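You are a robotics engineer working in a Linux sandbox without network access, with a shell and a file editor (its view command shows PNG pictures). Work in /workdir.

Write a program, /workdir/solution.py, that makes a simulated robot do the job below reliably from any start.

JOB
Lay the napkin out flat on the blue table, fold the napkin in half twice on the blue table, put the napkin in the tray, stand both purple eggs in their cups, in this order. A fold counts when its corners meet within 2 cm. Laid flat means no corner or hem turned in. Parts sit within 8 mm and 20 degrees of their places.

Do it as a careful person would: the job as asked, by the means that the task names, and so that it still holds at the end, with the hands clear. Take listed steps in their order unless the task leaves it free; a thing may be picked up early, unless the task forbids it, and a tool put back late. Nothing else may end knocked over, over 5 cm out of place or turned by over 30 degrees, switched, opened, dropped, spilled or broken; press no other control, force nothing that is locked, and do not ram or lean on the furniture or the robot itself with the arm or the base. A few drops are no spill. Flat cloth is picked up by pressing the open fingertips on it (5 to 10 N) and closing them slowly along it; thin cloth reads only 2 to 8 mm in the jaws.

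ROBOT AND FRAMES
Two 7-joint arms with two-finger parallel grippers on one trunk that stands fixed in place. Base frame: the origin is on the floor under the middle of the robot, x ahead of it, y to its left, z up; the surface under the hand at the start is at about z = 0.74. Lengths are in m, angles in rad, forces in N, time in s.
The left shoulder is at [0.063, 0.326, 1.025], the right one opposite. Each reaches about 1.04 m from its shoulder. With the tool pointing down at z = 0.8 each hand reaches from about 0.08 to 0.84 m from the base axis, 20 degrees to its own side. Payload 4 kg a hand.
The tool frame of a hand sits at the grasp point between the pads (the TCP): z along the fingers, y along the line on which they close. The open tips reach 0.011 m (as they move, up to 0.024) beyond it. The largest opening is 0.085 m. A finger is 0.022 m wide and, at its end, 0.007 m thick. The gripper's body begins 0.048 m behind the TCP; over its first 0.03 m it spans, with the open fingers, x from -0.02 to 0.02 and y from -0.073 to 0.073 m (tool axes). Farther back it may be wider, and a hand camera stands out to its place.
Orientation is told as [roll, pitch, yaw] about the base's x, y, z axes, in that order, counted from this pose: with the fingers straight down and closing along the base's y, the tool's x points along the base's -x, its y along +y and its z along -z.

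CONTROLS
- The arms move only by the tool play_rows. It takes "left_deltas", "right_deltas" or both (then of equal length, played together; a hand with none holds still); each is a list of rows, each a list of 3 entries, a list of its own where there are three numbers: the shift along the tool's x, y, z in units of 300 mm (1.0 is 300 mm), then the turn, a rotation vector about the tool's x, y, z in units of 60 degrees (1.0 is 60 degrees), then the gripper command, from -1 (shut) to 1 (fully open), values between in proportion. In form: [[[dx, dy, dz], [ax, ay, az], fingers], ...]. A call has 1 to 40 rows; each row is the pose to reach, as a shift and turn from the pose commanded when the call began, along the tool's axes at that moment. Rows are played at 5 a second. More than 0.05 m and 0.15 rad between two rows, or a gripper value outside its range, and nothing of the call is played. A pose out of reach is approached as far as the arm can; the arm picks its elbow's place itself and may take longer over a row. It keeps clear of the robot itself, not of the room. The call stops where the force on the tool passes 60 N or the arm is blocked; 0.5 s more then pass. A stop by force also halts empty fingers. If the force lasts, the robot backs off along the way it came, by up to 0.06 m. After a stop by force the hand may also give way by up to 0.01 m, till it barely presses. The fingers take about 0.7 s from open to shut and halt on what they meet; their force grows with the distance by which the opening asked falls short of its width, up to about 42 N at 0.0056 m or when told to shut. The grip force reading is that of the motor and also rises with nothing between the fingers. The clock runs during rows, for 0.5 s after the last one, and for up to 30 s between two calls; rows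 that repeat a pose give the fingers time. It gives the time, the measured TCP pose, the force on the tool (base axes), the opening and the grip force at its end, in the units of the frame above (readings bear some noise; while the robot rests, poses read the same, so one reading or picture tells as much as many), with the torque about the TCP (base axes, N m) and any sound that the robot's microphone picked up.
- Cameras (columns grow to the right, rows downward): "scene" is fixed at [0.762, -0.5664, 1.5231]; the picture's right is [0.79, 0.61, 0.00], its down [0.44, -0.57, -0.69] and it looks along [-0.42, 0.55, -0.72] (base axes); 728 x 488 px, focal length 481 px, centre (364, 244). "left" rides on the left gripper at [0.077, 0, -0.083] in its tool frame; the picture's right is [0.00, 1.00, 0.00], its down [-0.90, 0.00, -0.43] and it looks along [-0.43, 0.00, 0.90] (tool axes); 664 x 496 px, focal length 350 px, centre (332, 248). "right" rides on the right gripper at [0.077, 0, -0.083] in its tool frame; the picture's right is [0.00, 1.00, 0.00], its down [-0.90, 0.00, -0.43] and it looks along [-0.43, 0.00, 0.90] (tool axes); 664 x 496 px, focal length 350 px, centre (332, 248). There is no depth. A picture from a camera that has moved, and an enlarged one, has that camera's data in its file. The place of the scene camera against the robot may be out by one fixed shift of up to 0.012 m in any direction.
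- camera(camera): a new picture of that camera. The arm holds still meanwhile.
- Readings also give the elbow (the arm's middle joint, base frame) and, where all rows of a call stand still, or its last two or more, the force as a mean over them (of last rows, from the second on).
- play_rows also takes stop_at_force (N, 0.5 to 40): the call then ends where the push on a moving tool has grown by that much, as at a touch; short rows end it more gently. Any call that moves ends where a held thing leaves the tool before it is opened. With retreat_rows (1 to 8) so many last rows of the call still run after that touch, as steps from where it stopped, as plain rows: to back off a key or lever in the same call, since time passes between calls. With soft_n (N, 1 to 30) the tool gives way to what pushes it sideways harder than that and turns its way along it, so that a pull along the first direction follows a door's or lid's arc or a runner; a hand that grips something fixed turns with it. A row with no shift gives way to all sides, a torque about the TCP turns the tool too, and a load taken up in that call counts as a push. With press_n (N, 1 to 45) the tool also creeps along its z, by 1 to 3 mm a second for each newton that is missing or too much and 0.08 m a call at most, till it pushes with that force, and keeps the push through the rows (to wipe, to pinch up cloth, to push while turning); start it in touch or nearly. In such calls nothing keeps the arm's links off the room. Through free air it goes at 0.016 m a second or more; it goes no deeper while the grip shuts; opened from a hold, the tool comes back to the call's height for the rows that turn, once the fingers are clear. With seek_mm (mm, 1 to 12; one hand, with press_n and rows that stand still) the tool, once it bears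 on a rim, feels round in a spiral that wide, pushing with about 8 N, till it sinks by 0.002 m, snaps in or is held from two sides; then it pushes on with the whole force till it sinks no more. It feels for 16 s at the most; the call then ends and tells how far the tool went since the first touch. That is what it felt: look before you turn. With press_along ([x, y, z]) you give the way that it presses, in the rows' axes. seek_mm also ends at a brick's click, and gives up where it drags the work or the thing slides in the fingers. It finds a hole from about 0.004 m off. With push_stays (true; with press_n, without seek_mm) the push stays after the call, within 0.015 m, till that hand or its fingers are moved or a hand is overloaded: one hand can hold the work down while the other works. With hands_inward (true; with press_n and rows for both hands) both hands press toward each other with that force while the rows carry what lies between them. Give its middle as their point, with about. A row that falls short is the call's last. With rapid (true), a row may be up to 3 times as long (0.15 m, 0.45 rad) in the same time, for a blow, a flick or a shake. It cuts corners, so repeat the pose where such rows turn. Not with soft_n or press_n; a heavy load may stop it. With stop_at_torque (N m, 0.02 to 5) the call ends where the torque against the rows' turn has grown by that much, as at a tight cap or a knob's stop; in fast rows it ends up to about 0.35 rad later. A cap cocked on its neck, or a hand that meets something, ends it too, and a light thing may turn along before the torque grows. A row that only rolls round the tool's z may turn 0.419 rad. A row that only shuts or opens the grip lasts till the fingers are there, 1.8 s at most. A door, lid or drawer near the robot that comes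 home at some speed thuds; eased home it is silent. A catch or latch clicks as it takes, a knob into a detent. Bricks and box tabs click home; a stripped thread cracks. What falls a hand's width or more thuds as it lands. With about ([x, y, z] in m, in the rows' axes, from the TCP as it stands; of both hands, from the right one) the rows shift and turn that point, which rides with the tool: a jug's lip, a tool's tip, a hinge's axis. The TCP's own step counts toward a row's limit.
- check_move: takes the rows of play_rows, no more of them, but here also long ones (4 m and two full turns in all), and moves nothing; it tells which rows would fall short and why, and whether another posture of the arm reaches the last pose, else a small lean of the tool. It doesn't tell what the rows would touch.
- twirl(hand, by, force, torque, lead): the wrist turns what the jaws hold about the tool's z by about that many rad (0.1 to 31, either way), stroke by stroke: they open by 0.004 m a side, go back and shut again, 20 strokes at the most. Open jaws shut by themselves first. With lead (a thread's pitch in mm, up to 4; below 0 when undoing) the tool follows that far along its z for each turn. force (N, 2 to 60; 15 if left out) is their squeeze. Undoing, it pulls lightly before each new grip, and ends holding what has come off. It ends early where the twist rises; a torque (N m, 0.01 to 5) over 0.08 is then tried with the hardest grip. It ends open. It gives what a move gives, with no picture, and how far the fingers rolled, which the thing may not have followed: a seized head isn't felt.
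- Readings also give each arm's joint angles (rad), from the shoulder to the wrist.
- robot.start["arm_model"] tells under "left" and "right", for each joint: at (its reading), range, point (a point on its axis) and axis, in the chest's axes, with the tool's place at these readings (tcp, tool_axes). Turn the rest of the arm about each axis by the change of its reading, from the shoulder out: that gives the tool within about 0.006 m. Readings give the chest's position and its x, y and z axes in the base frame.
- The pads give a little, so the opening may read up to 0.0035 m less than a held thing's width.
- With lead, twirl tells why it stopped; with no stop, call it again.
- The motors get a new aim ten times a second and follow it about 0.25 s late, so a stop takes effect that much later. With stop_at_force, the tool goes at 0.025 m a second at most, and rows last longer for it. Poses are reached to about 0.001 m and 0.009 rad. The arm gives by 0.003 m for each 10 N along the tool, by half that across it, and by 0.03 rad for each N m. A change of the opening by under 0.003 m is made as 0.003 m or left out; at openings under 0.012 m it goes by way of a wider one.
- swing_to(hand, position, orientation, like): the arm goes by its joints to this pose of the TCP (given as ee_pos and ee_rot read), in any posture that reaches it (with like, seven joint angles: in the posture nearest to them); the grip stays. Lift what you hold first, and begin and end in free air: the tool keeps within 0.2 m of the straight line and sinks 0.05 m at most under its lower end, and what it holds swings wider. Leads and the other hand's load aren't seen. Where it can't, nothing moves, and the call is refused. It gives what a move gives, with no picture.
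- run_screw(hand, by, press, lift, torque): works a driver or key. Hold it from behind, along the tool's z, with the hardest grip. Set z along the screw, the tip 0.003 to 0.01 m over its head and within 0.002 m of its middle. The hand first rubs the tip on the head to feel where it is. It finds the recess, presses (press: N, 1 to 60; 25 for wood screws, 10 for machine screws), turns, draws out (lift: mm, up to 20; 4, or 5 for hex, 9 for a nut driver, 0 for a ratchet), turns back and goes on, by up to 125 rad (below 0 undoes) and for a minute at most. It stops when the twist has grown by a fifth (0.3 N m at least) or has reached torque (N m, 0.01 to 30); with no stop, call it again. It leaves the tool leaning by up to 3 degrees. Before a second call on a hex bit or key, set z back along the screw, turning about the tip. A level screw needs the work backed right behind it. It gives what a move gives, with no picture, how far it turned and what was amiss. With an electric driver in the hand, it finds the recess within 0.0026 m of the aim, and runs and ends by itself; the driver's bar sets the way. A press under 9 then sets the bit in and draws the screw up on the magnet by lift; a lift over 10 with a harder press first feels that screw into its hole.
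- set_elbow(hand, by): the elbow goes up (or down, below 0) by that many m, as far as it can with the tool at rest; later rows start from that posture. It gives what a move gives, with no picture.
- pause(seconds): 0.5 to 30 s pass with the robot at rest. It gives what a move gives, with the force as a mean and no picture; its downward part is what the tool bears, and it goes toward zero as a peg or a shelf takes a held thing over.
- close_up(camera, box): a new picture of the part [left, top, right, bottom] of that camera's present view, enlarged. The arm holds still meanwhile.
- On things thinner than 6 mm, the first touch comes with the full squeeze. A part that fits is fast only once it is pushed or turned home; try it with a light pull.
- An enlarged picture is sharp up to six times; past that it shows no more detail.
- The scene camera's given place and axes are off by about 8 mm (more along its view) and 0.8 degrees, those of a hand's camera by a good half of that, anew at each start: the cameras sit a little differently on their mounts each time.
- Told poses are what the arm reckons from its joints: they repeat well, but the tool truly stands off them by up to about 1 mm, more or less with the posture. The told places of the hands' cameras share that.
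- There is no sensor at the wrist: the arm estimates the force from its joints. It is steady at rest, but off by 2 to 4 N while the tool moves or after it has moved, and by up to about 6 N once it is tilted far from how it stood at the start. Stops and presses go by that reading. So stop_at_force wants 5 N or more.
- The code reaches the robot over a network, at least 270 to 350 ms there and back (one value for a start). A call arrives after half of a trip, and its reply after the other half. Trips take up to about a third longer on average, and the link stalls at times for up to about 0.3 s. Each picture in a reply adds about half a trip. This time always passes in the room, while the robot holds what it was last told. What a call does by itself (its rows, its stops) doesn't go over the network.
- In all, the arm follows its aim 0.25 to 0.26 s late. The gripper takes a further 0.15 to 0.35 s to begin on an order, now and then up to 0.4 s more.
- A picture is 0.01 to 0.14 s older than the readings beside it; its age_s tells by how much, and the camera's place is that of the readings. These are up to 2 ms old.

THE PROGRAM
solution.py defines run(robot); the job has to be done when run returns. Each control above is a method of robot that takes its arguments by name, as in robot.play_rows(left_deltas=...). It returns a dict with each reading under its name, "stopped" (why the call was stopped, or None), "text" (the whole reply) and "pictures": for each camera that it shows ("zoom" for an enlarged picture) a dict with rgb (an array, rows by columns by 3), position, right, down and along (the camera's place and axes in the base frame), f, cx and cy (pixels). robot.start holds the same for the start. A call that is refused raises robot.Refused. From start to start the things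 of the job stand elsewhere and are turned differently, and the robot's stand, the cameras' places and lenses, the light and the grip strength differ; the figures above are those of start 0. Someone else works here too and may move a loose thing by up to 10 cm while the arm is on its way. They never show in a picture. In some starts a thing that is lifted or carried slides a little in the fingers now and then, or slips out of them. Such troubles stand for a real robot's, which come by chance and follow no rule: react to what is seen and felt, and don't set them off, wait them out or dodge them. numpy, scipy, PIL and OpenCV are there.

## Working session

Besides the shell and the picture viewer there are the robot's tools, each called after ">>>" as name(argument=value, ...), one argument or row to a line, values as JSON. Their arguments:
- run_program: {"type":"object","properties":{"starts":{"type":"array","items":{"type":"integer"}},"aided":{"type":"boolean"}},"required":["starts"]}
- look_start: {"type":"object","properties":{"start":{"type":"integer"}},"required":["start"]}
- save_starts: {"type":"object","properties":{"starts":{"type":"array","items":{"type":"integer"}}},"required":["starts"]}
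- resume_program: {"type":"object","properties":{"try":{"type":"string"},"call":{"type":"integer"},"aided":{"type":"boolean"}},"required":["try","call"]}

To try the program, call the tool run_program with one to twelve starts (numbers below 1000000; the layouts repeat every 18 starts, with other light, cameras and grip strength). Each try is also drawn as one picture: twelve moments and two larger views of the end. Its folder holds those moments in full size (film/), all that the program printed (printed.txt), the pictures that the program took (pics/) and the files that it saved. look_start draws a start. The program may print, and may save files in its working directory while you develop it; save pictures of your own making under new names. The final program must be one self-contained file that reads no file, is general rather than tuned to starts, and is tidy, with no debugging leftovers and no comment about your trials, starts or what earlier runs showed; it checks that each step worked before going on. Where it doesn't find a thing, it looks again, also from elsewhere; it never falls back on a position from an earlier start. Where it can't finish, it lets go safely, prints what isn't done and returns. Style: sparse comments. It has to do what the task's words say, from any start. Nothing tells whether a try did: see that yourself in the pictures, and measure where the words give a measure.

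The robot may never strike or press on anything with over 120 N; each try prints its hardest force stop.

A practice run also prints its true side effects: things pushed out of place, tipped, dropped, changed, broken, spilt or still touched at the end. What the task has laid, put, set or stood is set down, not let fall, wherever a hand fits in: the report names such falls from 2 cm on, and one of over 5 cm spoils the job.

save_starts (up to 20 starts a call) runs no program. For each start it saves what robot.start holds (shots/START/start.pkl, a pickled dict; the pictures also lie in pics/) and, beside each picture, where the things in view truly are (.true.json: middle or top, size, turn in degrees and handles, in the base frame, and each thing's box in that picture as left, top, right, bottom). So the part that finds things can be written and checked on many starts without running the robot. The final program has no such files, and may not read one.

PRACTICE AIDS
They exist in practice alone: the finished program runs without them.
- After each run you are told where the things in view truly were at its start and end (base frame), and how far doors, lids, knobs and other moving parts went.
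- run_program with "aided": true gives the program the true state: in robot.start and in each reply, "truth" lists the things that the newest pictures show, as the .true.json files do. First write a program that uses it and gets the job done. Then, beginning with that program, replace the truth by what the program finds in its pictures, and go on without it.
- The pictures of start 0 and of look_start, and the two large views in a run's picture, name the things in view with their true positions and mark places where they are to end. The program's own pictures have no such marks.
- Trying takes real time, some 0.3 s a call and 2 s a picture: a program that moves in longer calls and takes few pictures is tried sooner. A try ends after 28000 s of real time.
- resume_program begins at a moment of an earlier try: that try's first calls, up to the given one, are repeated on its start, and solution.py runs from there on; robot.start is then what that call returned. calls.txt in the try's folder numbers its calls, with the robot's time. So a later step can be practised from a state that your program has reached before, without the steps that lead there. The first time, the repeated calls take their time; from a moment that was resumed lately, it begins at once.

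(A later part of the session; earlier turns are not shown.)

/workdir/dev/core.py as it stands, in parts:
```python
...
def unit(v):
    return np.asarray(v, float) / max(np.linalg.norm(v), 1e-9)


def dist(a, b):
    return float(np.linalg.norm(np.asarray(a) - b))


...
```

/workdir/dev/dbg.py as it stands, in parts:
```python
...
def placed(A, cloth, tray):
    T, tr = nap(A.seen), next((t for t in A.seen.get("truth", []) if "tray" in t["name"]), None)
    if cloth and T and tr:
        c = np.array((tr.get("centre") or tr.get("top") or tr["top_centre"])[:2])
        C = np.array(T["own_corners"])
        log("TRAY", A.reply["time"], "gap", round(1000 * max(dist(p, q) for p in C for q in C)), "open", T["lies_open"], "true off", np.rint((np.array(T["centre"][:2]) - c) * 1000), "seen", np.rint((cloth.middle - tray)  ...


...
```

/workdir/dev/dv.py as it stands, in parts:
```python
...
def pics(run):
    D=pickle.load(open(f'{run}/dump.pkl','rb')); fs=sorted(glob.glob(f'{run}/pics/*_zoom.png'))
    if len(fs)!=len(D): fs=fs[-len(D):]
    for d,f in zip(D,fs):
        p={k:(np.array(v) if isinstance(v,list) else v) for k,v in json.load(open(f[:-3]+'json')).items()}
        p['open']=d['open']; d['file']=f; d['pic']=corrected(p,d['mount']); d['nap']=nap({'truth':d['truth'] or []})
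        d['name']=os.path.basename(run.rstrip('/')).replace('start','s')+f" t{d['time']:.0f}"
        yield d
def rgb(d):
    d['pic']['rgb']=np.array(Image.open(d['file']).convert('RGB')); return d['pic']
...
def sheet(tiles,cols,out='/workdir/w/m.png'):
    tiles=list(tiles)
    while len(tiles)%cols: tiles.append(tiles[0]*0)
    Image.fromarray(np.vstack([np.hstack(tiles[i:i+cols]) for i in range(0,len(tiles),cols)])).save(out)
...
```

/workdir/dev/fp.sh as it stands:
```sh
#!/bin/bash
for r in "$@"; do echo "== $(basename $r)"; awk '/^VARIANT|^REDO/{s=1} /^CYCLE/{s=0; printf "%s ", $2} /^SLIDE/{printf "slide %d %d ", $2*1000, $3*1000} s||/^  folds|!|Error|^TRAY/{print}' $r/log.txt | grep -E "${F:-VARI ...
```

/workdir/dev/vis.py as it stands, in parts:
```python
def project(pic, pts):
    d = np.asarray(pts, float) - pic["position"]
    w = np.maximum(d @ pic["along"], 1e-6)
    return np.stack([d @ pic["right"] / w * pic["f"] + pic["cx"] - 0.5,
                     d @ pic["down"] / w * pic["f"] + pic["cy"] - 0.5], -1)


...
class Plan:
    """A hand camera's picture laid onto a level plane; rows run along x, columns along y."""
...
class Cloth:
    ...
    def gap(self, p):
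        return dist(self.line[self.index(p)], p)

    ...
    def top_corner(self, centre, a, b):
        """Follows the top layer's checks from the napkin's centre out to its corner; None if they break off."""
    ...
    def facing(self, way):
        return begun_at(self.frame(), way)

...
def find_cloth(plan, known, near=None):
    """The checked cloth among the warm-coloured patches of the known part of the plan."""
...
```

```bash
cd /workdir; F="VARIANT|@(carried|opened|swept|pressed)|FOLD|missed|pinch" dev/fp.sh runs/069_* | head -150
```

```text
== 069_start30
w1 w-1  {lead: 0.0}
  pinch 206.0 [(l 0.05, 0.0 0.0021), (r 0.05, 0.0 0.0021)]
  @carried [-39,4,7] [-34,-3,7] B [2,2,1] [5,1,0] [0.0021, 0.0021]
  @opened [-45,1,10] [-48,-2,6] B [2,2,0] [7,1,0]
  @swept [1,5,7] [-3,-3,13] B [-3,1,0] [44,-1,0]
  @pressed [3,3,5] [-3,-3,13] B [-3,1,0] [44,-1,0]
FOLD 243.1 open 0.51 gap [7, 14]
 {lead: 0, within: 0.06}
  pinch 252.4 [(l -0.01, -0.05 0.0036)]
  @carried [-33,-16,33] [-60,-2,4] B [3,-2,0] [4,-1,-4] [0.0036]
  @opened [1,4,5] [-6,5,20] B [3,-2,0] [5,-1,-5]
  @swept [1,8,2] [-2,8,11] B [-1,0,0] [1,-1,-5]
  @pressed [1,8,1] [-2,8,10] B [-1,0,0] [1,-1,-5]
FOLD 283.5 open 0.26 gap 13
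== 069_start31
w-1 w1 w-1 w1  {lead: 0.5}
  pinch 222.4 [(l 0.04, -0.0 0.0019), (r 0.05, -0.0 0.0019)]
  @carried [-80,6,62] [-75,0,57] B [-1,-1,0] [0,0,0] [0.0019, 0.0019]
  @opened [-41,-4,17] [-14,-11,18] B [-1,-1,0] [1,0,0]
  @swept [-41,-4,17] [-14,-11,18] B [-1,-1,0] [1,0,0]
  @pressed [-34,-7,15] [-9,-9,13] B [0,0,0] [1,-1,0]
FOLD 258.3 open 0.53 gap [18, 38]
 {lead: 0, within: 0.06}
  pinch 267.7 [(l 0, -0.05 0.0024)]
  @carried [-11,-5,20] [-59,-39,19] B [8,-2,0] [5,2,-3] [0.0024]
  @opened [-4,-6,8] [-76,-3,6] B [8,-2,0] [5,3,-6]
  @swept [-2,-7,8] [-18,-14,27] B [12,-3,0] [10,3,-7]
  @pressed [-2,-8,7] [-15,-12,21] B [12,-2,0] [10,3,-7]
FOLD 300.6 open 0.27 gap 30
== 069_start32
w1 w-1 w1T  {lead: 0.0}
  pinch 224.0 [(l 0.04, -0.0 0.0019), (r 0.04, -0.0 0.0089)]
  @carried [-36,3,11] [-27,-5,6] B [8,5,1] [4,3,-2] [0.0019, 0.0024]
  @opened [-49,10,9] [-47,-8,-4] B [8,3,1] [3,3,0]
  @swept [-5,7,2] [28,-13,3] B [5,0,-7] [5,2,-7]
  @pressed [6,0,0] [28,-13,3] B [5,0,-7] [5,2,-8]
FOLD 261.7 open 0.51 gap [6, 31]
 {lead: 0, within: 0.075}
  pinch 270.9 [(l 0, -0.04 0.0041)]
  missed [0.0019]
FOLD 287.3 open 0.48 gap [6, 24]
== 069_start33
w1 w-1 w1T  {lead: 0.5}
  pinch 206.9 [(l 0.05, -0.0 0.0019), (r -0.23, -0.17 0.0)]
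  missed [0.0019, 0.0]
FOLD 218.2 open 0.97 gap [340, 341]
== 069_start34
w1  {lead: 0.0}
  pinch 118.0 [(l 0.05, 0.0 0.0019), (r 0.06, 0.01 0.0087)]
  @carried [-37,0,10] [-30,-14,5] B [3,0,0] [-1,0,0] [0.0019, 0.0076]
  @opened [-32,0,14] [-54,-7,3] B [4,0,0] [-1,0,0]
  @swept [7,3,1] [-12,-12,15] B [28,3,0] [4,3,0]
  @pressed [7,3,1] [-7,-8,9] B [28,3,0] [4,3,0]
FOLD 155.2 open 0.5 gap [8, 14]
 {lead: 0, within: 0.09}
  pinch 164.1 [(l 0.01, -0.05 0.0057)]
  @carried [-58,-23,35] [-81,-20,5] B [4,0,0] [5,-2,-1] [0.0034]
  @opened [2,-1,0] [-1,2,5] B [4,0,0] [5,-2,-1]
  @swept [2,0,0] [-2,2,3] B [1,-1,0] [2,-2,-1]
  @pressed [2,2,0] [-2,3,1] B [1,-1,0] [2,-2,-1]
FOLD 200.6 open 0.26 gap 6
== 069_start35
w1 w-1 w1 w-1T  {lead: 0.5}
  pinch 256.7 [(l 0.04, -0.0 0.0019), (r 0.04, -0.09 0.0015)]
  @carried [-45,2,37] [-33,1,23] B [5,-3,-1] [0,-1,1] [0.0015, 0.0015]
  @opened [-28,1,-6] [-23,2,-3] B [4,-4,0] [1,0,-2]
  @swept [-28,1,-6] [-23,2,-3] B [4,-4,0] [1,0,-2]
  @pressed [-29,1,-6] [-23,2,-1] B [5,-3,0] [1,0,-6]
FOLD 297.2 open 0.54 gap [23, 30]
 {lead: 0, within: 0.09}
  pinch 306.0 [(l 0, -0.05 0.0052)]
  @carried [-75,-37,13] [-54,-9,26] B [3,0,0] [2,1,-1] [0.0056]
  @opened [-75,-38,13] [0,1,9] B [3,0,0] [2,1,-1]
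  @swept [-26,-45,40] [20,17,0] B [0,1,0] [-1,1,-1]
  @pressed [-27,-38,11] [20,17,-1] B [0,1,0] [-1,2,-2]
FOLD 336.5 open 0.28 gap 74
== 069_start36
w1 w1  {lead: 0.0}
  pinch 212.7 [(l 0.04, 0.0 0.0019), (r 0.04, 0.0 0.0019)]
  @carried [-30,5,7] [-38,-5,8] B [-1,0,0] [4,2,0] [0.0019, 0.0019]
  @opened [-13,2,15] [-17,-2,14] B [-1,0,0] [4,2,0]
  @swept [0,3,10] [-6,-2,11] B [-4,-2,0] [-1,3,0]
  @pressed [1,3,10] [-6,-2,10] B [-4,-2,0] [0,3,0]
FOLD 250.4 open 0.5 gap [10, 12]
 {lead: 0, within: 0.06}
  pinch 259.6 [(l 0, -0.05 0.0053)]
  @carried [-27,-28,32] [-55,-11,4] B [1,-1,0] [3,2,-8] [0.0053]
  @opened [8,-8,0] [3,-3,16] B [1,-1,0] [3,2,-10]
  @swept [8,-5,0] [7,-2,5] B [-3,1,0] [-1,4,-10]
  @pressed [8,-4,0] [7,-2,4] B [-3,1,0] [-1,4,-10]
FOLD 290.7 open 0.26 gap 12
== 069_start37
w1 w-1 w1T  {lead: 0.5}
  pinch 198.8 [(l 0.04, -0.0 0.0016), (r 0.04, -0.0 0.002)]
  @carried [-72,3,71] [-66,-4,56] B [-1,0,0] [0,0,0] [0.0016, 0.002]
  @opened [-112,2,1] [-9,-29,9] B [-1,0,0] [2,0,0]
  @swept [-113,2,3] [-5,-27,-2] B [-2,0,-1] [0,0,-1]
  @pressed [-113,2,3] [-6,-25,-1] B [-2,0,-1] [1,-1,-2]
FOLD 238.5 open 0.52 gap [26, 113]
 {lead: 0, within: 0.06}
  pinch 247.3 [(l 0, -0.05 0.0052)]
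  missed
FOLD 262.0 open 0.52 gap [21, 112]
== 069_start38
w1  {lead: 0.0}
  pinch 116.3 [(l 0.05, -0.0 0.002), (r 0.04, -0.01 0.002)]
  @carried [-32,11,13] [-39,0,7] B [1,-2,0] [7,-1,0] [0.002, 0.002]
  @opened [-52,12,24] [-42,4,6] B [3,-2,0] [6,-1,0]
  @swept [31,15,1] [5,-10,75] B [6,-2,0] [40,-3,0]
  @pressed [31,15,1] [10,5,8] B [6,-2,0] [40,-3,0]
FOLD 152.8 open 0.51 gap [13, 35]
 {lead: 0, within: 0.075}
  pinch 161.6 [(l -0.02, -0.05 0.0024)]
  @carried [-71,11,25] [-52,-6,7] B [8,-7,0] [23,-9,3] [0.0024]
  @opened [3,25,14] [-12,6,21] B [10,-6,0] [23,-9,5]
  @swept [6,33,10] [40,-14,6] B [8,-3,0] [20,-5,4]
  @pressed [6,33,9] [39,-13,6] B [8,-3,0] [20,-5,4]
FOLD 193.2 open 0.27 gap 60
== 069_start39
w1 w-1  {lead: 0.5}
  pinch 181.1 [(l 0.05, 0.0 0.0016), (r 0.05, -0.58 0.0016)]
  @carried [-47,3,21] [-34,-6,16] B [1,0,1] [1,1,0] [0.0016, 0.0016]
  @opened [-43,3,7] [-46,-4,7] B [1,0,1] [1,1,0]
  @swept [-3,4,4] [-12,-6,15] B [5,2,0] [0,2,0]
  @pressed [-3,4,4] [-5,-3,10] B [5,2,0] [0,2,0]
FOLD 219.6 open 0.5 gap [6, 12]
 {lead: 0, within: 0.075}
  pinch 228.4 [(l 0, -0.04 0.0051)]
  @carried [-48,-15,35] [-61,-8,4] B [5,0,0] [5,0,0] [0.0051]
  @opened [3,-2,6] [-3,1,15] B [5,0,0] [6,0,0]
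  @swept [3,-1,6] [-3,1,15] B [0,1,0] [1,0,-1]
  @pressed [3,-1,5] [-2,1,13] B [0,1,0] [1,0,-1]
FOLD 258.9 open 0.26 gap 13
== 069_start40
w1 w-1 w-1T  {lead: 0.0}
  pinch 232.8 [(l 0.04, -0.0 0.0016), (r 0.04, 0.0 0.0076)]
  @carried [-30,1,24] [-27,0,-10] B [0,-3,0] [2,0,-1] [0.0016, 0.0076]
  @opened [-14,-1,4] [-21,-5,5] B [1,-2,0] [3,0,-1]
  @swept [-13,0,3] [-5,-7,7] B [-4,-3,0] [0,2,-2]
  @pressed [-13,0,3] [-4,-6,7] B [-4,-3,0] [0,2,-4]
FOLD 274.5 open 0.51 gap [10, 13]
 {lead: 0, within: 0.09}
  pinch 283.6 [(l 0, -0.05 0.0)]
  missed
FOLD 296.1 open 0.51 gap [11, 13]
== 069_start41
w1 w-1T  {lead: 0.5}
  pinch 187.0 [(l 0.05, -0.01 0.0022), (r 0.04, -0.01 0.0019)]
  @carried [-60,3,59] [-51,4,52] B [0,0,-1] [-1,0,0] [0.0015, 0.0015]
```

```bash
cd /workdir; F="VARIANT|@(carried|opened|swept|pressed)|FOLD|missed" dev/fp.sh runs/070_* | head -150
```

```text
== 070_start30
w1 slide -23 -33  {wipe: 1, bite: 0.038}
  @carried [-55,30,25] [-67,-52,-4] B [0,0,1] [5,0,1] [0.0015, 0.0021]
  @opened [1,5,0] [-44,-49,20] B [-1,0,0] [11,0,1]
  @swept [2,5,0] [-59,-52,4] B [-1,0,1] [12,0,0]
  @pressed [2,4,0] [-32,-30,6] B [0,0,0] [12,0,0]
FOLD 166.9 open 0.5 gap [4, 44]
== 070_start31
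w-1 w1 w-1 w1T slide -4 -26  {wipe: 1, bite: 0.031}
  @carried [1,5,4] [-7,-19,20] B [0,0,0] [1,0,1] [0.0016, 0.0016]
  @opened [3,4,-1] [-1,-13,1] B [10,-1,-1] [4,0,-3]
  @swept [2,3,0] [-2,-12,0] B [10,-1,-1] [4,-1,-3]
  @pressed [2,4,-1] [-2,-12,0] B [15,-2,-4] [4,-1,-3]
FOLD 309.9 open 0.5 gap [5, 12]
 {wipe: 1, bite: 0.038}
  @carried [3,-40,22] [-2,-54,-4] B [3,1,-1] [2,1,-1] [0.0032]
  @opened [14,-22,0] [5,-46,-5] B [4,2,-2] [3,2,-3]
  @swept [13,-22,2] [5,-46,-4] B [4,2,-3] [3,3,-3]
  @pressed [18,-8,-3] [5,-39,-2] B [4,2,-5] [4,4,-6]
FOLD 349.6 open 0.26 gap 40
== 070_start32
== 070_start33
w-1 slide 0 26  {wipe: 1, bite: 0.038}
  @carried [-39,-1,17] [-51,-44,18] B [0,0,0] [2,0,0] [0.0019, 0.0019]
  @opened [4,-3,4] [-44,-53,8] B [1,-1,0] [9,-1,0]
  @swept [4,-2,6] [-48,-50,4] B [1,-1,0] [10,-2,0]
  @pressed [4,-2,6] [-48,-50,4] B [1,-1,0] [10,-2,0]
FOLD 231.5 open 0.49 gap [7, 70]
 {wipe: 1, bite: 0.038}
  @carried [-44,-58,0] [-72,-40,2] B [1,0,0] [1,0,-1] [0.0031]
  @opened [-44,-55,1] [-3,16,14] B [4,0,0] [4,0,-5]
  @swept [-45,-54,1] [-3,16,15] B [4,-1,0] [4,0,-3]
  @pressed [-44,-55,1] [-3,15,15] B [3,0,0] [4,0,-4]
FOLD 273.1 open 0.27 gap 82
== 070_start34
w1 w-1T slide -1 -25  {wipe: 1, bite: 0.031}
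  @carried [-13,38,12] [-44,-18,26] B [14,0,0] [0,-3,0] [0.0015, 0.0019]
  @opened [3,16,13] [-15,-13,37] B [22,-2,-6] [21,-6,0]
  @swept [-1,22,18] [-30,-5,24] B [21,-2,-3] [21,-6,0]
  @pressed [-1,22,18] [-31,-2,19] B [21,-2,-3] [22,-6,0]
FOLD 206.9 open 0.46 gap [28, 36]
w-1  {wipe: 1, bite: 0.031}
  @carried [-51,40,3] [-41,-17,29] B [3,1,3] [3,1,0] [0.0019, 0.0015]
  @opened [-6,16,22] [1,-3,7] B [13,5,-7] [3,1,0]
  @swept [-3,12,7] [-3,-4,10] B [12,4,-5] [3,1,0]
  @pressed [5,6,1] [-2,-2,9] B [14,3,-8] [3,2,0]
FOLD 394.1 open 0.5 gap [8, 9]
 {wipe: 0, bite: 0.038}
  missed [0.0019]
FOLD 413.3 open 0.49 gap [7, 12]
 {wipe: 0, bite: 0.038}
  missed [0.0019]
FOLD 433.3 open 0.49 gap [8, 15]
 {wipe: 0, bite: 0.038}
  @carried [-87,-38,8] [-92,-59,1] B [1,-2,1] [2,-2,0] [0.0023]
  @opened [-96,-20,12] [-105,-51,3] B [0,-1,0] [1,-1,0]
  @swept [22,-9,1] [-101,-62,5] B [-1,-2,0] [0,-1,1]
  @pressed [22,-9,1] [-101,-62,5] B [-1,-2,0] [0,-1,1]
FOLD 473.9 open 0.26 gap 134
== 070_start35
w1 w-1 w1 w1T slide -11 39  {wipe: 0, bite: 0.038}
  @carried [-31,22,45] [-40,9,1] B [2,1,0] [3,1,-1] [0.0015, 0.0019]
  @opened [-1,5,5] [-6,5,7] B [10,3,-6] [4,2,-2]
  @swept [-1,4,5] [-6,5,6] B [8,4,-6] [1,4,-4]
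  @pressed [0,5,2] [-6,5,4] B [8,4,-6] [3,5,-6]
FOLD 323.6 open 0.51 gap [5, 9]
 {wipe: 1, bite: 0.038}
  @carried [-11,-14,36] [-31,-32,18] B [2,0,0] [4,-1,-1] [0.003]
  @opened [25,-4,0] [15,-16,11] B [8,0,0] [10,0,-1]
  @swept [24,-3,0] [13,-10,4] B [8,0,0] [10,0,-1]
  @pressed [24,-4,0] [14,-10,5] B [8,1,0] [10,0,-1]
FOLD 363.9 open 0.26 gap 27
== 070_start36
w1  {wipe: 1, bite: 0.038}
  @carried [-45,5,9] [-51,-5,6] B [0,1,0] [5,2,0] [0.0019, 0.0019]
  @opened [2,1,7] [-2,0,8] B [0,1,0] [5,1,0]
  @swept [-3,1,13] [-5,-1,12] B [0,1,0] [5,2,0]
  @pressed [-2,1,12] [-5,-1,12] B [2,7,0] [13,7,0]
FOLD 128.3 open 0.5 gap [12, 13]
 {wipe: 0, bite: 0.038}
  @carried [-54,-16,23] [-63,-21,10] B [0,0,0] [2,4,-9] [0.0036]
  @opened [12,-5,5] [6,-5,5] B [0,0,0] [2,4,-11]
  @swept [12,-5,5] [6,-3,3] B [-4,1,0] [-2,6,-11]
  @pressed [12,-4,4] [6,-2,3] B [-4,1,0] [-2,6,-11]
FOLD 168.3 open 0.26 gap 14
== 070_start37
w1 w1  {wipe: 1, bite: 0.031}
  @carried [-38,9,6] [-52,-11,3] B [2,1,0] [7,2,0] [0.002, 0.0016]
  @opened [9,5,6] [1,0,6] B [2,1,0] [10,1,0]
  @swept [5,5,12] [1,-1,8] B [2,1,0] [10,1,0]
  @pressed [7,5,10] [1,-1,8] B [2,1,0] [10,1,0]
FOLD 210.7 open 0.49 gap [8, 13]
 {wipe: 1, bite: 0.038}
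  @carried [-50,-4,37] [-63,-3,13] B [8,-2,0] [8,1,-8] [0.0052]
  @opened [5,7,0] [2,9,6] B [16,-3,0] [17,0,-9]
  @swept [5,7,0] [0,8,9] B [16,-3,0] [16,0,-9]
  @pressed [5,7,0] [0,8,8] B [16,-3,0] [16,0,-9]
FOLD 247.9 open 0.26 gap 11
== 070_start38
w1  {wipe: 0, bite: 0.038}
  @carried [-56,11,2] [-79,-37,1] B [0,0,0] [9,0,0] [0.002, 0.002]
  @opened [2,1,11] [-6,2,10] B [0,0,0] [9,1,0]
  @swept [4,-2,7] [0,-1,7] B [-4,5,0] [40,1,0]
  @pressed [3,-2,6] [0,-1,7] B [-3,5,0] [40,1,0]
FOLD 152.8 open 0.51 gap [7, 7]
 {wipe: 0, bite: 0.038}
  @carried [-49,-9,32] [-59,-12,9] B [2,-1,0] [3,0,-6] [0.0054]
  @opened [6,1,4] [-1,0,10] B [2,-1,0] [3,0,-5]
  @swept [16,14,0] [34,-3,0] B [-3,-1,0] [-1,1,-5]
  @pressed [16,14,0] [33,-3,0] B [-3,0,0] [-1,1,-5]
FOLD 192.4 open 0.28 gap 34
== 070_start39
w1 w-1 slide -22 -22  {wipe: 1, bite: 0.038}
  @carried [-21,35,41] [-40,-4,16] B [-4,-4,1] [12,-6,0] [0.0016, 0.0016]
  @opened [-20,19,25] [-41,1,12] B [-12,-5,0] [42,-12,0]
  @swept [-20,19,25] [-49,-1,21] B [-12,-5,0] [40,-12,-1]
  @pressed [-25,3,16] [-54,3,4] B [9,-14,0] [41,-20,-2]
FOLD 230.5 open 0.46 gap [30, 54]
== 070_start40
w-1 w1T  {wipe: 1, bite: 0.031}
  @carried [12,25,3] [-2,-30,13] B [2,-2,-3] [8,-2,-6] [0.002, 0.0016]
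  @opened [19,8,3] [12,-28,-3] B [2,-3,-8] [31,-7,-7]
  @swept [18,9,4] [20,-20,-2] B [2,-4,-9] [30,-7,-8]
  @pressed [19,9,2] [20,-19,-3] B [2,-4,-9] [30,-7,-7]
FOLD 400.8 open 0.5 gap [21, 28]
== 070_start41
w1 w-1T slide -50 -58  {wipe: 0, bite: 0.038}
  @carried [-23,11,-7] [-12,-12,4] B [-3,-2,1] [1,-2,0] [0.0015, 0.0015]
  @opened [-23,8,-7] [-15,-9,6] B [-3,-2,1] [1,-2,0]
  @swept [-22,6,-6] [-16,-7,7] B [-3,-1,0] [-1,-1,0]
  @pressed [-23,5,-5] [-13,-7,6] B [11,-8,-1] [0,-8,0]
FOLD 216.4 open 0.51 gap [16, 24]
 {wipe: 1, bite: 0.038}
  @carried [-41,9,21] [-53,12,6] B [4,-1,1] [3,2,-6] [0.0037]
  @opened [7,14,4] [-8,20,28] B [25,-1,0] [25,1,-3]
  @swept [7,14,6] [-9,19,27] B [24,-1,0] [25,1,-4]
  @pressed [9,14,-1] [-4,22,21] B [23,-1,0] [25,1,-3]
FOLD 253.7 open 0.26 gap 31
```

```bash
cd /workdir/dev; cat dv.py; ls; head -c 1500 cal30.py; echo; cat ids.py | cut -c1-200 | head -20; cat undef.py; nproc; free -g
```

```text
import pickle, json, glob, os, sys
from PIL import Image
_d=os.path.dirname(os.path.abspath(__file__))
exec(open(_d+'/core.py').read()); exec(open(_d+'/vis.py').read())
def pics(run):
    D=pickle.load(open(f'{run}/dump.pkl','rb')); fs=sorted(glob.glob(f'{run}/pics/*_zoom.png'))
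    if len(fs)!=len(D): fs=fs[-len(D):]
    for d,f in zip(D,fs):
        p={k:(np.array(v) if isinstance(v,list) else v) for k,v in json.load(open(f[:-3]+'json')).items()}
        p['open']=d['open']; d['file']=f; d['pic']=corrected(p,d['mount']); d['nap']=nap({'truth':d['truth'] or []})
        d['name']=os.path.basename(run.rstrip('/')).replace('start','s')+f" t{d['time']:.0f}"
        yield d
def rgb(d):
    d['pic']['rgb']=np.array(Image.open(d['file']).convert('RGB')); return d['pic']
def tile(d,span,px,centre=None,marks=True):
    pic=rgb(d); T=d['nap']
    c=np.array(centre if centre is not None else T['centre'][:2] if T else onto(pic,[332,248],TABLE))
    pl=Plan(pic,c-span/2,c+span/2+span/px,0.741,span/px); im=np.ascontiguousarray(pl.rgb[:px,:px][::-1,::-1].clip(0,255).astype('u1'))
    if T and marks:
        for j,q in enumerate(T['own_corners']):
            rc=(np.array(q[:2])-pl.lo)/pl.res; P=(int(px-1-rc[1]),int(px-1-rc[0]))
            cv2.circle(im,P,2,(255,0,0),-1); cv2.putText(im,f"{j}",(P[0]+3,P[1]),0,0.4,(255,0,0),1)
    cv2.putText(im,d['name']+(f" {T['lies_open']}" if T else '')+' '+d['tag'],(2,11),0,0.4,(255,255,255),1)
    return im
def sheet(tiles,cols,out='/workdir/w/m.png'):
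    tiles=list(tiles)
    while len(tiles)%cols: tiles.append(tiles[0]*0)
    Image.fromarray(np.vstack([np.hstack(tiles[i:i+cols]) for i in range(0,len(tiles),cols)])).save(out)
def high(d): return d['pic']['position'][2]>1.2 and d['time']>73
if __name__=='__main__':
    cols,span,px=int(sys.argv[1]),float(sys.argv[2]),int(sys.argv[3]); cond=sys.argv[4]
    sheet([tile(d,span,px) for r in sys.argv[5:] for d in pics(r) if eval(cond,globals(),dict(d=d,t=d['time'],tag=d['tag']))][:60],cols)
base.py
build.sh
cal30.py
chain.py
core.py
core_v68.py
crop.py
cy.py
dbg.py
dv.py
e1.py
e10.py
e11.py
e12.py
e13.py
e14.py
e15.py
e16.py
e17.py
e18.py
e19.py
e2.py
e20.py
e21.py
e22.py
e23.py
e24.py
e25.py
e26.py
e27.py
e28.py
e29.py
e3.py
e30.py
e4.py
e5.py
e6.py
e7.py
e8.py
e9.py
egg.py
egg_old.py
el.sh
fl.sh
fo.sh
fp.sh
ids.py
job.py
job2.py
job2_052.py
job2_old.py
job2_v53.py
job2_v57.py
job2_v68.py
job_021.py
job_045.py
job_047.py
job_052.py
job_old.py
job_v53.py
job_v57.py
job_v68.py
last.sh
lg.sh
log.txt
m1.py
m2.py
m3.py
m4.py
m5.py
m6.py
m7.py
m8.py
mk.py
mkcal.py
mkres.py
mock.py
mont.py
pl.py
pts.py
rb.sh
sm.sh
stack.py
stag.txt
t1.py
t10.py
t11.py
t12.py
t13.py
t14.py
t15.py
t16.py
t17.py
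t18.py
t19.py
t2.py
t20.py
t21.py
t22.py
t23.py
t24.py
t3.py
t4.py
t5.py
t6.py
t7.py
t8.py
t9.py
tail.py
times.py
tops.py
undef.py
util.py
vis.py
vis0.py
vis_052.py
vis_v68.py
x.py


KNOWN = {(0.4328, 0.1915, 1.1021): [18, [-0.0008, -0.0035, -0.0037, -0.0004, 0.0027, -0.0033], [0.001, 0.0019, -0.0052, 0.0003, 0.0006, -0.0081], [[0.5762, -0.1458], [0.5763, -0.2142]], [0.452, -0.18], [1.0, 0.0]], (0.3679, 0.1152, 1.1663): [19, [-0.0023, -0.0061, -0.0041, 0.002, 0.0024, 0.001], [0.0077, 0.004, 0.0004, 0.003, -0.0005, 0.0044], [[0.5757, -0.1965], [0.5757, -0.2648]], [0.452, -0.231], [1.0, 0.0]], (0.4326, 0.191, 1.1335): [20, [0.0023, 0.0015, 0.006, 0.0025, -0.0024, 0.001], [-0.0037, 0.0051, -0.0042, -0.0041, -0.0044, -0.0045], [[0.5262, -0.1956], [0.5263, -0.2641]], [0.402, -0.229], [1.0, 0.0]], (0.4191, 0.2241, 1.0918): [21, [-0.0049, -0.0111, -0.0001, -0.0006, -0.0031, 0.0029], [0.0037, -0.0002, -0.0062, 0.0029, -0.0019, 0.0033], [[0.6756, -0.0965], [0.6757, -0.1649]], [0.552, -0.131], [1.0, 0.0]], (0.3548, 0.1566, 1.1627): [22, [-0.0043, -0.0028, -0.0084, 0.002, 0.002, 0.0014], [-0.0041, 0.0016, -0.002, -0.0041, 0.0034, -0.0107], [[0.6249, -0.1956], [0.625, -0.2638]], [0.501, -0.23], [1.0, 0.0]], (0.4044, 0.2487, 1.1308): [23, [-0.0008, -0.002, -0.009, 0.0014, -0.0048, 0.0113], [-0.0051, 0.0027, 0.0038, -0.0032, 0.0027, -0.0043], [[0.5742, -0.0964], [0.5743, -0.1649]], [0.45, -0.131], [1.0, 0.0]], (0.4223, 0.2155, 1.0688): [24, [-0.0081, -0.0049, -0.0012, -0.0015, 0.0008, -0.0083], [0.0052, 0.001, -0.0027, 0.0022, -0.0007, -0.0039], [[0.6256, -0.1966], [0.6256, -0.2648]], [0.502, -0.232], [1.0, 0.0]], (0.3627, 0.1343, 1.139): [25, [0.0037, 0.0033, 0.0018
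IDS = {0.4801: 0, 0.4424: 1, 0.5073: 2, 0.5342: 3, 0.4969: 4, 0.4972: 5, 0.4214: 6, 0.4389: 7, 0.5307: 8, 0.4503: 9, 0.4653: 10, 0.4111: 11, 0.504: 12, 0.476: 13, 0.4333: 14, 0.5033: 15, 0.448: 16, 0.
MOUNTS = {16: [[-0.0023, 0.0028, -0.0056, 0.0017, -0.0, 0.0003], [-0.0009, 0.0122, -0.0006, -0.0002, -0.0009, -0.004], [0.5248, -0.2465], [0.5248, -0.3147]], 9: [[-0.0007, 0.003, 0.0081, -0.0008, 0.00
TRAYS = [(.452,-.18),(.452,-.23),(.402,-.23),(.552,-.13),(.502,-.23),(.452,-.13),(.502,-.23),(.502,-.23),(.502,-.28),(.402,-.08),(.402,-.13),(.502,-.18),(.402,-.18),(.502,-.18),(.402,-.23),(.552,-.08)


def quick(J, sid, swing=True):
    A = J.arms
    if sid not in MOUNTS:
        return J.survey()
    m = MOUNTS[sid]
    A.mount, J.cups = {"left": np.array(m[0]), "right": np.array(m[1])}, np.array(m[2:])
    J.tray, J.tray_way, J.edge = np.array(TRAYS[sid]), np.array([1.0, 0]), TRAYS[sid][0] - 0.195
    J.site = np.array([max(J.edge + 0.04, 0.31) + SIDE / 2, J.tray[1] + 0.38])
    if swing:
        A.swing("right", pose([0.45, -0.28, 1.02], PI, OPEN))
        A.swing("left", pose([0.45, 0.26, 1.02], PI, OPEN))
"""names used but never bound"""
import ast,builtins,sys
t=ast.parse(open(sys.argv[1]).read()); bound=set(dir(builtins)); used={}
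for n in ast.walk(t):
    if isinstance(n,ast.Name): (used.setdefault(n.id,n.lineno) if isinstance(n.ctx,ast.Load) else bound.add(n.id))
    elif isinstance(n,(ast.FunctionDef,ast.ClassDef)): bound.add(n.name)
    elif isinstance(n,ast.arg): bound.add(n.arg)
    elif isinstance(n,ast.alias): bound.add((n.asname or n.name).split('.')[0])
    elif isinstance(n,ast.ExceptHandler) and n.name: bound.add(n.name)
print("undefined:",{k:v for k,v in used.items() if k not in bound})
if len(sys.argv)>2:
    attrs={n.attr for n in ast.walk(t) if isinstance(n,ast.Attribute)}
    print("unused:",sorted(bound-set(dir(builtins))-set(used)-attrs))
2
               total        used        free      shared  buff/cache   available
Mem:               3           0           3           0           0           3
Swap:              0           0           0
```

```bash
cd /workdir/dev; cat > t25.py <<'EOF'
import sys; sys.path.insert(0,'/workdir/dev')
from dv import *
import builtins
def log(*a): pass
import dv; dv.log=log
FAR=np.array([1.,0])
def cloth_of(d):
    pic=rgb(d); c=np.array(d['nap']['centre'][:2]); pl=Plan(pic,c-0.3,c+0.3,0.741)
    tr=next((t for t in d['truth'] if 'tray' in t['name']),None)
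    known=np.ones(pl.seen.shape,bool)
    if tr:
        tc=np.array((tr.get('centre') or tr.get('top') or tr['top_centre'])[:2]); off=pl.grid-tc
        known=~((abs(off[...,0])<0.181)&(abs(off[...,1])<0.141))&(pl.grid[...,0]>tc[0]-0.19)
    return find_cloth(pl,known)
I=lambda v: str(np.rint(np.array(v)*1000).astype(int).tolist()).replace(' ','')
for r in sys.argv[1:]:
  for d in pics(r):
    if d['tag']!='folded' or not d['nap'] or d['nap']['lies_open']>0.56: continue
    cl=cloth_of(d)
    if not cl: continue
    f=cl.facing(FAR); sides=np.linalg.norm(np.roll(f,-1,0)-f,axis=1); middle=(f[0]+f[1])/2; c=np.array(d['nap']['own_corners'])
    across=unit(f[2]+f[3]-2*middle); side=unit(f[1]-f[0]); M=np.array([across,side])
    if sides[0]>0.26:
        out=[]
        for end,corner,s in ((f[1],f[2],sides[1]),(f[0],f[3],sides[3])):
            top=cl.top_corner(middle,unit(end-middle),across)
            two=sorted(c,key=lambda p:dist(p[:2],corner))[:2]; two.sort(key=lambda p:-p[2])
            out.append(f"s{s*1000:.0f} g{cl.gap(corner)*1000:.0f} top{I(M@(top-corner)) if top is not None else None} true {I(M@(two[0][:2]-corner))}{I(M@(two[1][:2]-corner))} d{dist(*two)*1000:.0f}")
        print(d['name'],'1',I(sides[[0,2]]),' | '.join(out))
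    else:
        top=cl.top_corner(f[0],unit(f[1]-f[0]),across); cs=sorted(c,key=lambda p:-p[2])
        print(d['name'],'2',I(sides),f"g{cl.gap(f[2])*1000:.0f} top{I(M@(top-f[2])) if top is not None else None} true",*[I(M@(p[:2]-f[2])) for p in cs],f"d{max(dist(p,q) for p in c for q in c)*1000:.0f}")
EOF
python t25.py ../runs/069_* ../runs/070_*
```

```text
069_s30 t243 1 [360,357] s180 g4 top[0,-2] true [-1,-5][-3,-2] d7 | s177 g0 top[3,2] true [-3,3][0,-1] d14
069_s30 t284 2 [181,187,182,180] g2 top[-1,-2] true [-4,-5] [-3,-2] [-12,-3] [-10,-4] d13
069_s31 t258 1 [359,367] s191 g10 topNone true [-36,-2][-2,-10] d38 | s173 g0 top[8,6] true [-9,10][0,0] d18
069_s31 t298 2 [176,197,188,183] g11 top[-18,-20] true [-17,-23] [-33,-1] [-12,-11] [-4,-10] d30
069_s31 t301 2 [177,196,188,185] g10 topNone true [-16,-23] [-32,-1] [-11,-10] [-3,-9] d30
069_s32 t262 1 [356,361] s177 g3 top[1,-2] true [-1,-4][-7,-3] d6 | s182 g13 top[3,14] true [3,15][-25,3] d31
069_s32 t285 1 [358,342] s180 g4 top[0,-2] true [-1,-4][-7,-4] d6 | s177 g5 topNone true [-8,-6][-31,0] d24
069_s32 t287 1 [357,341] s182 g4 top[0,-2] true [0,-4][-6,-3] d6 | s178 g6 topNone true [-8,-6][-30,-1] d24
069_s34 t155 1 [358,352] s176 g3 top[2,-1] true [2,-3][-5,-1] d8 | s175 g0 top[-4,5] true [-7,9][1,1] d14
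069_s34 t201 2 [182,180,179,179] g9 top[-5,-9] true [-6,-9] [-9,-7] [-3,-8] [-7,-5] d6
069_s35 t297 1 [360,357] s192 g1 top[-15,0] true [2,0][-28,-2] d30 | s188 g4 top[-5,3] true [0,7][-23,4] d23
069_s35 t336 2 [204,193,167,195] g13 topNone true [-65,-49] [1,-19] [-29,-21] [-13,0] d74
069_s36 t250 1 [358,358] s175 g2 top[4,-2] true [3,-4][2,-1] d10 | s179 g2 top[-3,2] true [-8,4][-2,2] d12
069_s36 t291 2 [176,181,184,181] g6 top[-5,-3] true [-6,-3] [-5,-10] [-1,-11] [-8,-2] d12
069_s37 t238 1 [357,359] s195 g3 topNone true [-116,-1][-3,-5] d113 | s177 g2 topNone true [-2,1][-8,26] d26
069_s37 t260 1 [361,358] s194 g2 topNone true [-113,-1][-1,-5] d112 | s178 g3 topNone true [-4,2][-12,21] d21
069_s37 t262 1 [360,359] s192 g2 topNone true [-112,-2][0,-5] d112 | s180 g5 topNone true [-4,2][-12,21] d21
069_s38 t153 1 [360,356] s184 g14 top[8,-1] true [9,-18][-21,0] d35 | s175 g2 top[2,0] true [0,2][-9,8] d13
069_s38 t193 2 [185,202,191,178] g34 top[-44,-15] true [-7,-37] [-50,0] [-13,-48] [-40,-40] d60
069_s39 t220 1 [360,355] s178 g1 top[-1,-3] true [-2,-7][1,-2] d6 | s178 g2 top[-5,2] true [-6,2][-1,-1] d12
069_s39 t259 2 [179,185,184,181] g7 top[-4,-6] true [-5,-10] [-7,-5] [-10,-11] [-6,-8] d13
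069_s40 t272 1 [355,359] s179 g2 top[1,-1] true [-13,-2][0,-2] d13 | s178 g4 top[10,7] true [-10,11][-6,5] d10
069_s40 t274 1 [355,358] s180 g2 top[1,0] true [-13,-2][0,-2] d13 | s178 g5 top[-5,8] true [-10,11][-6,5] d10
069_s40 t294 1 [358,359] s177 g3 top[3,-2] true [-11,-4][2,-3] d13 | s178 g4 top[11,6] true [-10,9][-5,3] d11
069_s40 t296 1 [359,358] s178 g2 top[3,-1] true [-11,-3][2,-2] d13 | s178 g5 top[-5,6] true [-10,9][-5,3] d11
069_s41 t224 1 [358,360] s191 g1 topNone true [0,-4][-31,-7] d32 | s193 g7 top[-14,2] true [-29,1][-1,5] d28
069_s41 t264 2 [184,188,211,198] g29 topNone true [2,-32] [-101,-159] [-27,-34] [-36,-3] d169
070_s30 t167 1 [360,357] s177 g2 top[3,-1] true [-1,-1][1,-5] d4 | s177 g1 topNone true [-31,35][0,4] d44
070_s31 t308 1 [356,357] s174 g5 top[4,-6] true [1,-3][3,-7] d5 | s180 g5 top[-9,10] true [-6,1][-8,13] d12
070_s31 t310 1 [356,357] s173 g4 top[4,-5] true [1,-2][4,-6] d5 | s179 g5 top[-9,9] true [-6,1][-8,13] d12
070_s31 t347 2 [175,166,184,183] g4 top[6,-3] true [10,-23] [10,-19] [-29,-20] [2,-6] d40
070_s31 t350 2 [176,167,184,186] g3 top[5,-3] true [10,-21] [10,-17] [-29,-18] [2,-4] d40
070_s33 t229 1 [360,351] s184 g2 top[-2,0] true [1,-3][-3,-5] d7 | s163 g8 top[2,1] true [-56,57][-10,4] d70
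070_s33 t232 1 [360,351] s182 g1 top[-1,0] true [3,-3][-1,-4] d7 | s165 g8 top[1,1] true [-57,56][-11,4] d70
070_s33 t270 2 [186,198,172,182] g4 top[-13,0] true [-4,-5] [-15,1] [-71,-44] [-19,-1] d82
070_s33 t273 2 [185,195,173,182] g4 top[-12,0] true [0,-5] [-11,1] [-68,-44] [-15,-1] d82
070_s34 t207 1 [360,354] s163 g0 topNone true [1,-22][2,0] d28 | s163 g2 topNone true [-29,4][2,3] d36
070_s34 t394 1 [361,356] s177 g3 top[2,-5] true [5,-6][-1,-1] d8 | s175 g3 top[2,3] true [2,7][4,5] d9
070_s34 t413 1 [354,344] s180 g3 top[0,-4] true [3,-7][-1,-1] d7 | s174 g2 top[0,-5] true [0,-2][-7,-2] d12
070_s34 t433 1 [363,334] s180 g3 top[0,-4] true [3,-7][-2,-1] d8 | s175 g1 top[-1,-17] true [-3,-15][-12,-11] d15
070_s34 t474 2 [159,179,202,188] g13 topNone true [-75,-129] [1,-32] [-12,-6] [-5,-27] d134
070_s34 t502 2 [175,478,276,237] g65 topNone true [-141,36] [-393,272] [-26,-20] [-190,0] d368
070_s35 t321 1 [360,358] s180 g2 top[-2,-5] true [0,-7][1,-2] d5 | s174 g2 top[0,0] true [-2,4][4,8] d9
070_s35 t324 1 [359,358] s179 g2 top[-2,-5] true [2,-7][2,-2] d5 | s175 g3 top[-2,1] true [-2,4][4,8] d9
070_s35 t361 2 [191,180,185,181] g3 top[-4,-14] true [-11,-7] [-1,-24] [-4,3] [0,-21] d27
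070_s35 t364 2 [189,179,185,181] g2 top[-5,-14] true [-10,-7] [-1,-24] [-3,3] [1,-21] d27
070_s36 t128 1 [361,359] s176 g0 top[3,0] true [0,-4][2,-3] d12 | s179 g3 top[0,1] true [-8,2][-3,1] d13
070_s36 t168 2 [178,180,185,182] g7 top[-3,-7] true [-9,-2] [-6,-8] [-1,-13] [-4,-14] d14
070_s37 t211 1 [359,353] s178 g2 top[4,-3] true [2,-6][-5,-2] d13 | s177 g2 top[2,1] true [0,-1][-1,-2] d8
070_s37 t248 2 [180,183,183,182] g4 top[-3,-5] true [-5,-8] [-3,-13] [-13,-8] [-6,-3] d11
070_s38 t153 1 [361,356] s179 g1 top[1,0] true [2,-2][-1,-4] d7 | s178 g3 top[1,4] true [-2,5][-2,4] d7
070_s38 t192 2 [193,191,189,180] g19 top[-18,-17] true [-14,-33] [-20,-3] [-18,-36] [-4,-20] d34
070_s38 t233 1 [395,276] s150 g8 topNone true [-52,5][-68,64] d59 | s187 g24 topNone true [-25,12][-49,38] d31
070_s38 t321 1 [268,393] s302 g38 topNone true [-23,-36][-174,-289] d281 | s228 g65 topNone true [-67,99][-61,21] d79
070_s38 t349 2 [213,342,169,212] g30 topNone true [-304,233] [11,-81] [-146,52] [-36,19] d337
070_s39 t228 1 [360,354] s161 g2 topNone true [-26,-3][-1,-2] d30 | s143 g0 top[24,0] true [-32,2][22,0] d54
070_s39 t230 1 [360,355] s161 g2 topNone true [-26,-4][-1,-3] d30 | s143 g0 top[22,0] true [-32,2][22,0] d54
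070_s39 t268 2 [140,153,209,175] g2 topNone true [36,-171] [70,-182] [-5,-112] [36,-93] d91
070_s40 t401 1 [357,356] s181 g8 top[-12,-9] true [0,-10][-18,0] d21 | s174 g9 topNone true [-11,0][10,18] d28
070_s41 t216 1 [360,360] s178 g2 top[-9,0] true [2,-4][-21,-9] d24 | s177 g2 top[-11,6] true [-10,7][3,1] d16
070_s41 t254 2 [183,180,179,181] g4 top[-1,-5] true [-4,-14] [0,-4] [-25,-11] [-11,-2] d31
```

```bash
cd /workdir/dev; cat > t26.py <<'EOF'
import sys; sys.path.insert(0,'/workdir/dev')
from dv import *
T=[]
for r in sys.argv[1:]:
    P=list(pics(r)); k=next(i for i,d in enumerate(P) if d['tag']=='carried')
    for d in P[k:k+4]:
        im=cv2.resize(rgb(d)['rgb'],(440,330)); 
        if d['nap']:
            for q in d['nap']['own_corners']:
                u,v=project(d['pic'],q)*440/d['pic']['rgb'].shape[1]
                if abs(u)<2000 and abs(v)<2000: cv2.circle(im,(int(u),int(v)),3,(255,0,0),-1)
        cv2.putText(im,d['name']+' '+d['tag'],(2,12),0,0.45,(255,255,255),1); T.append(im)
sheet(T,4)
EOF
python t26.py ../runs/070_start41 ../runs/070_start35 ../runs/069_start30 ../runs/069_start40
```

```text
(no output)
```

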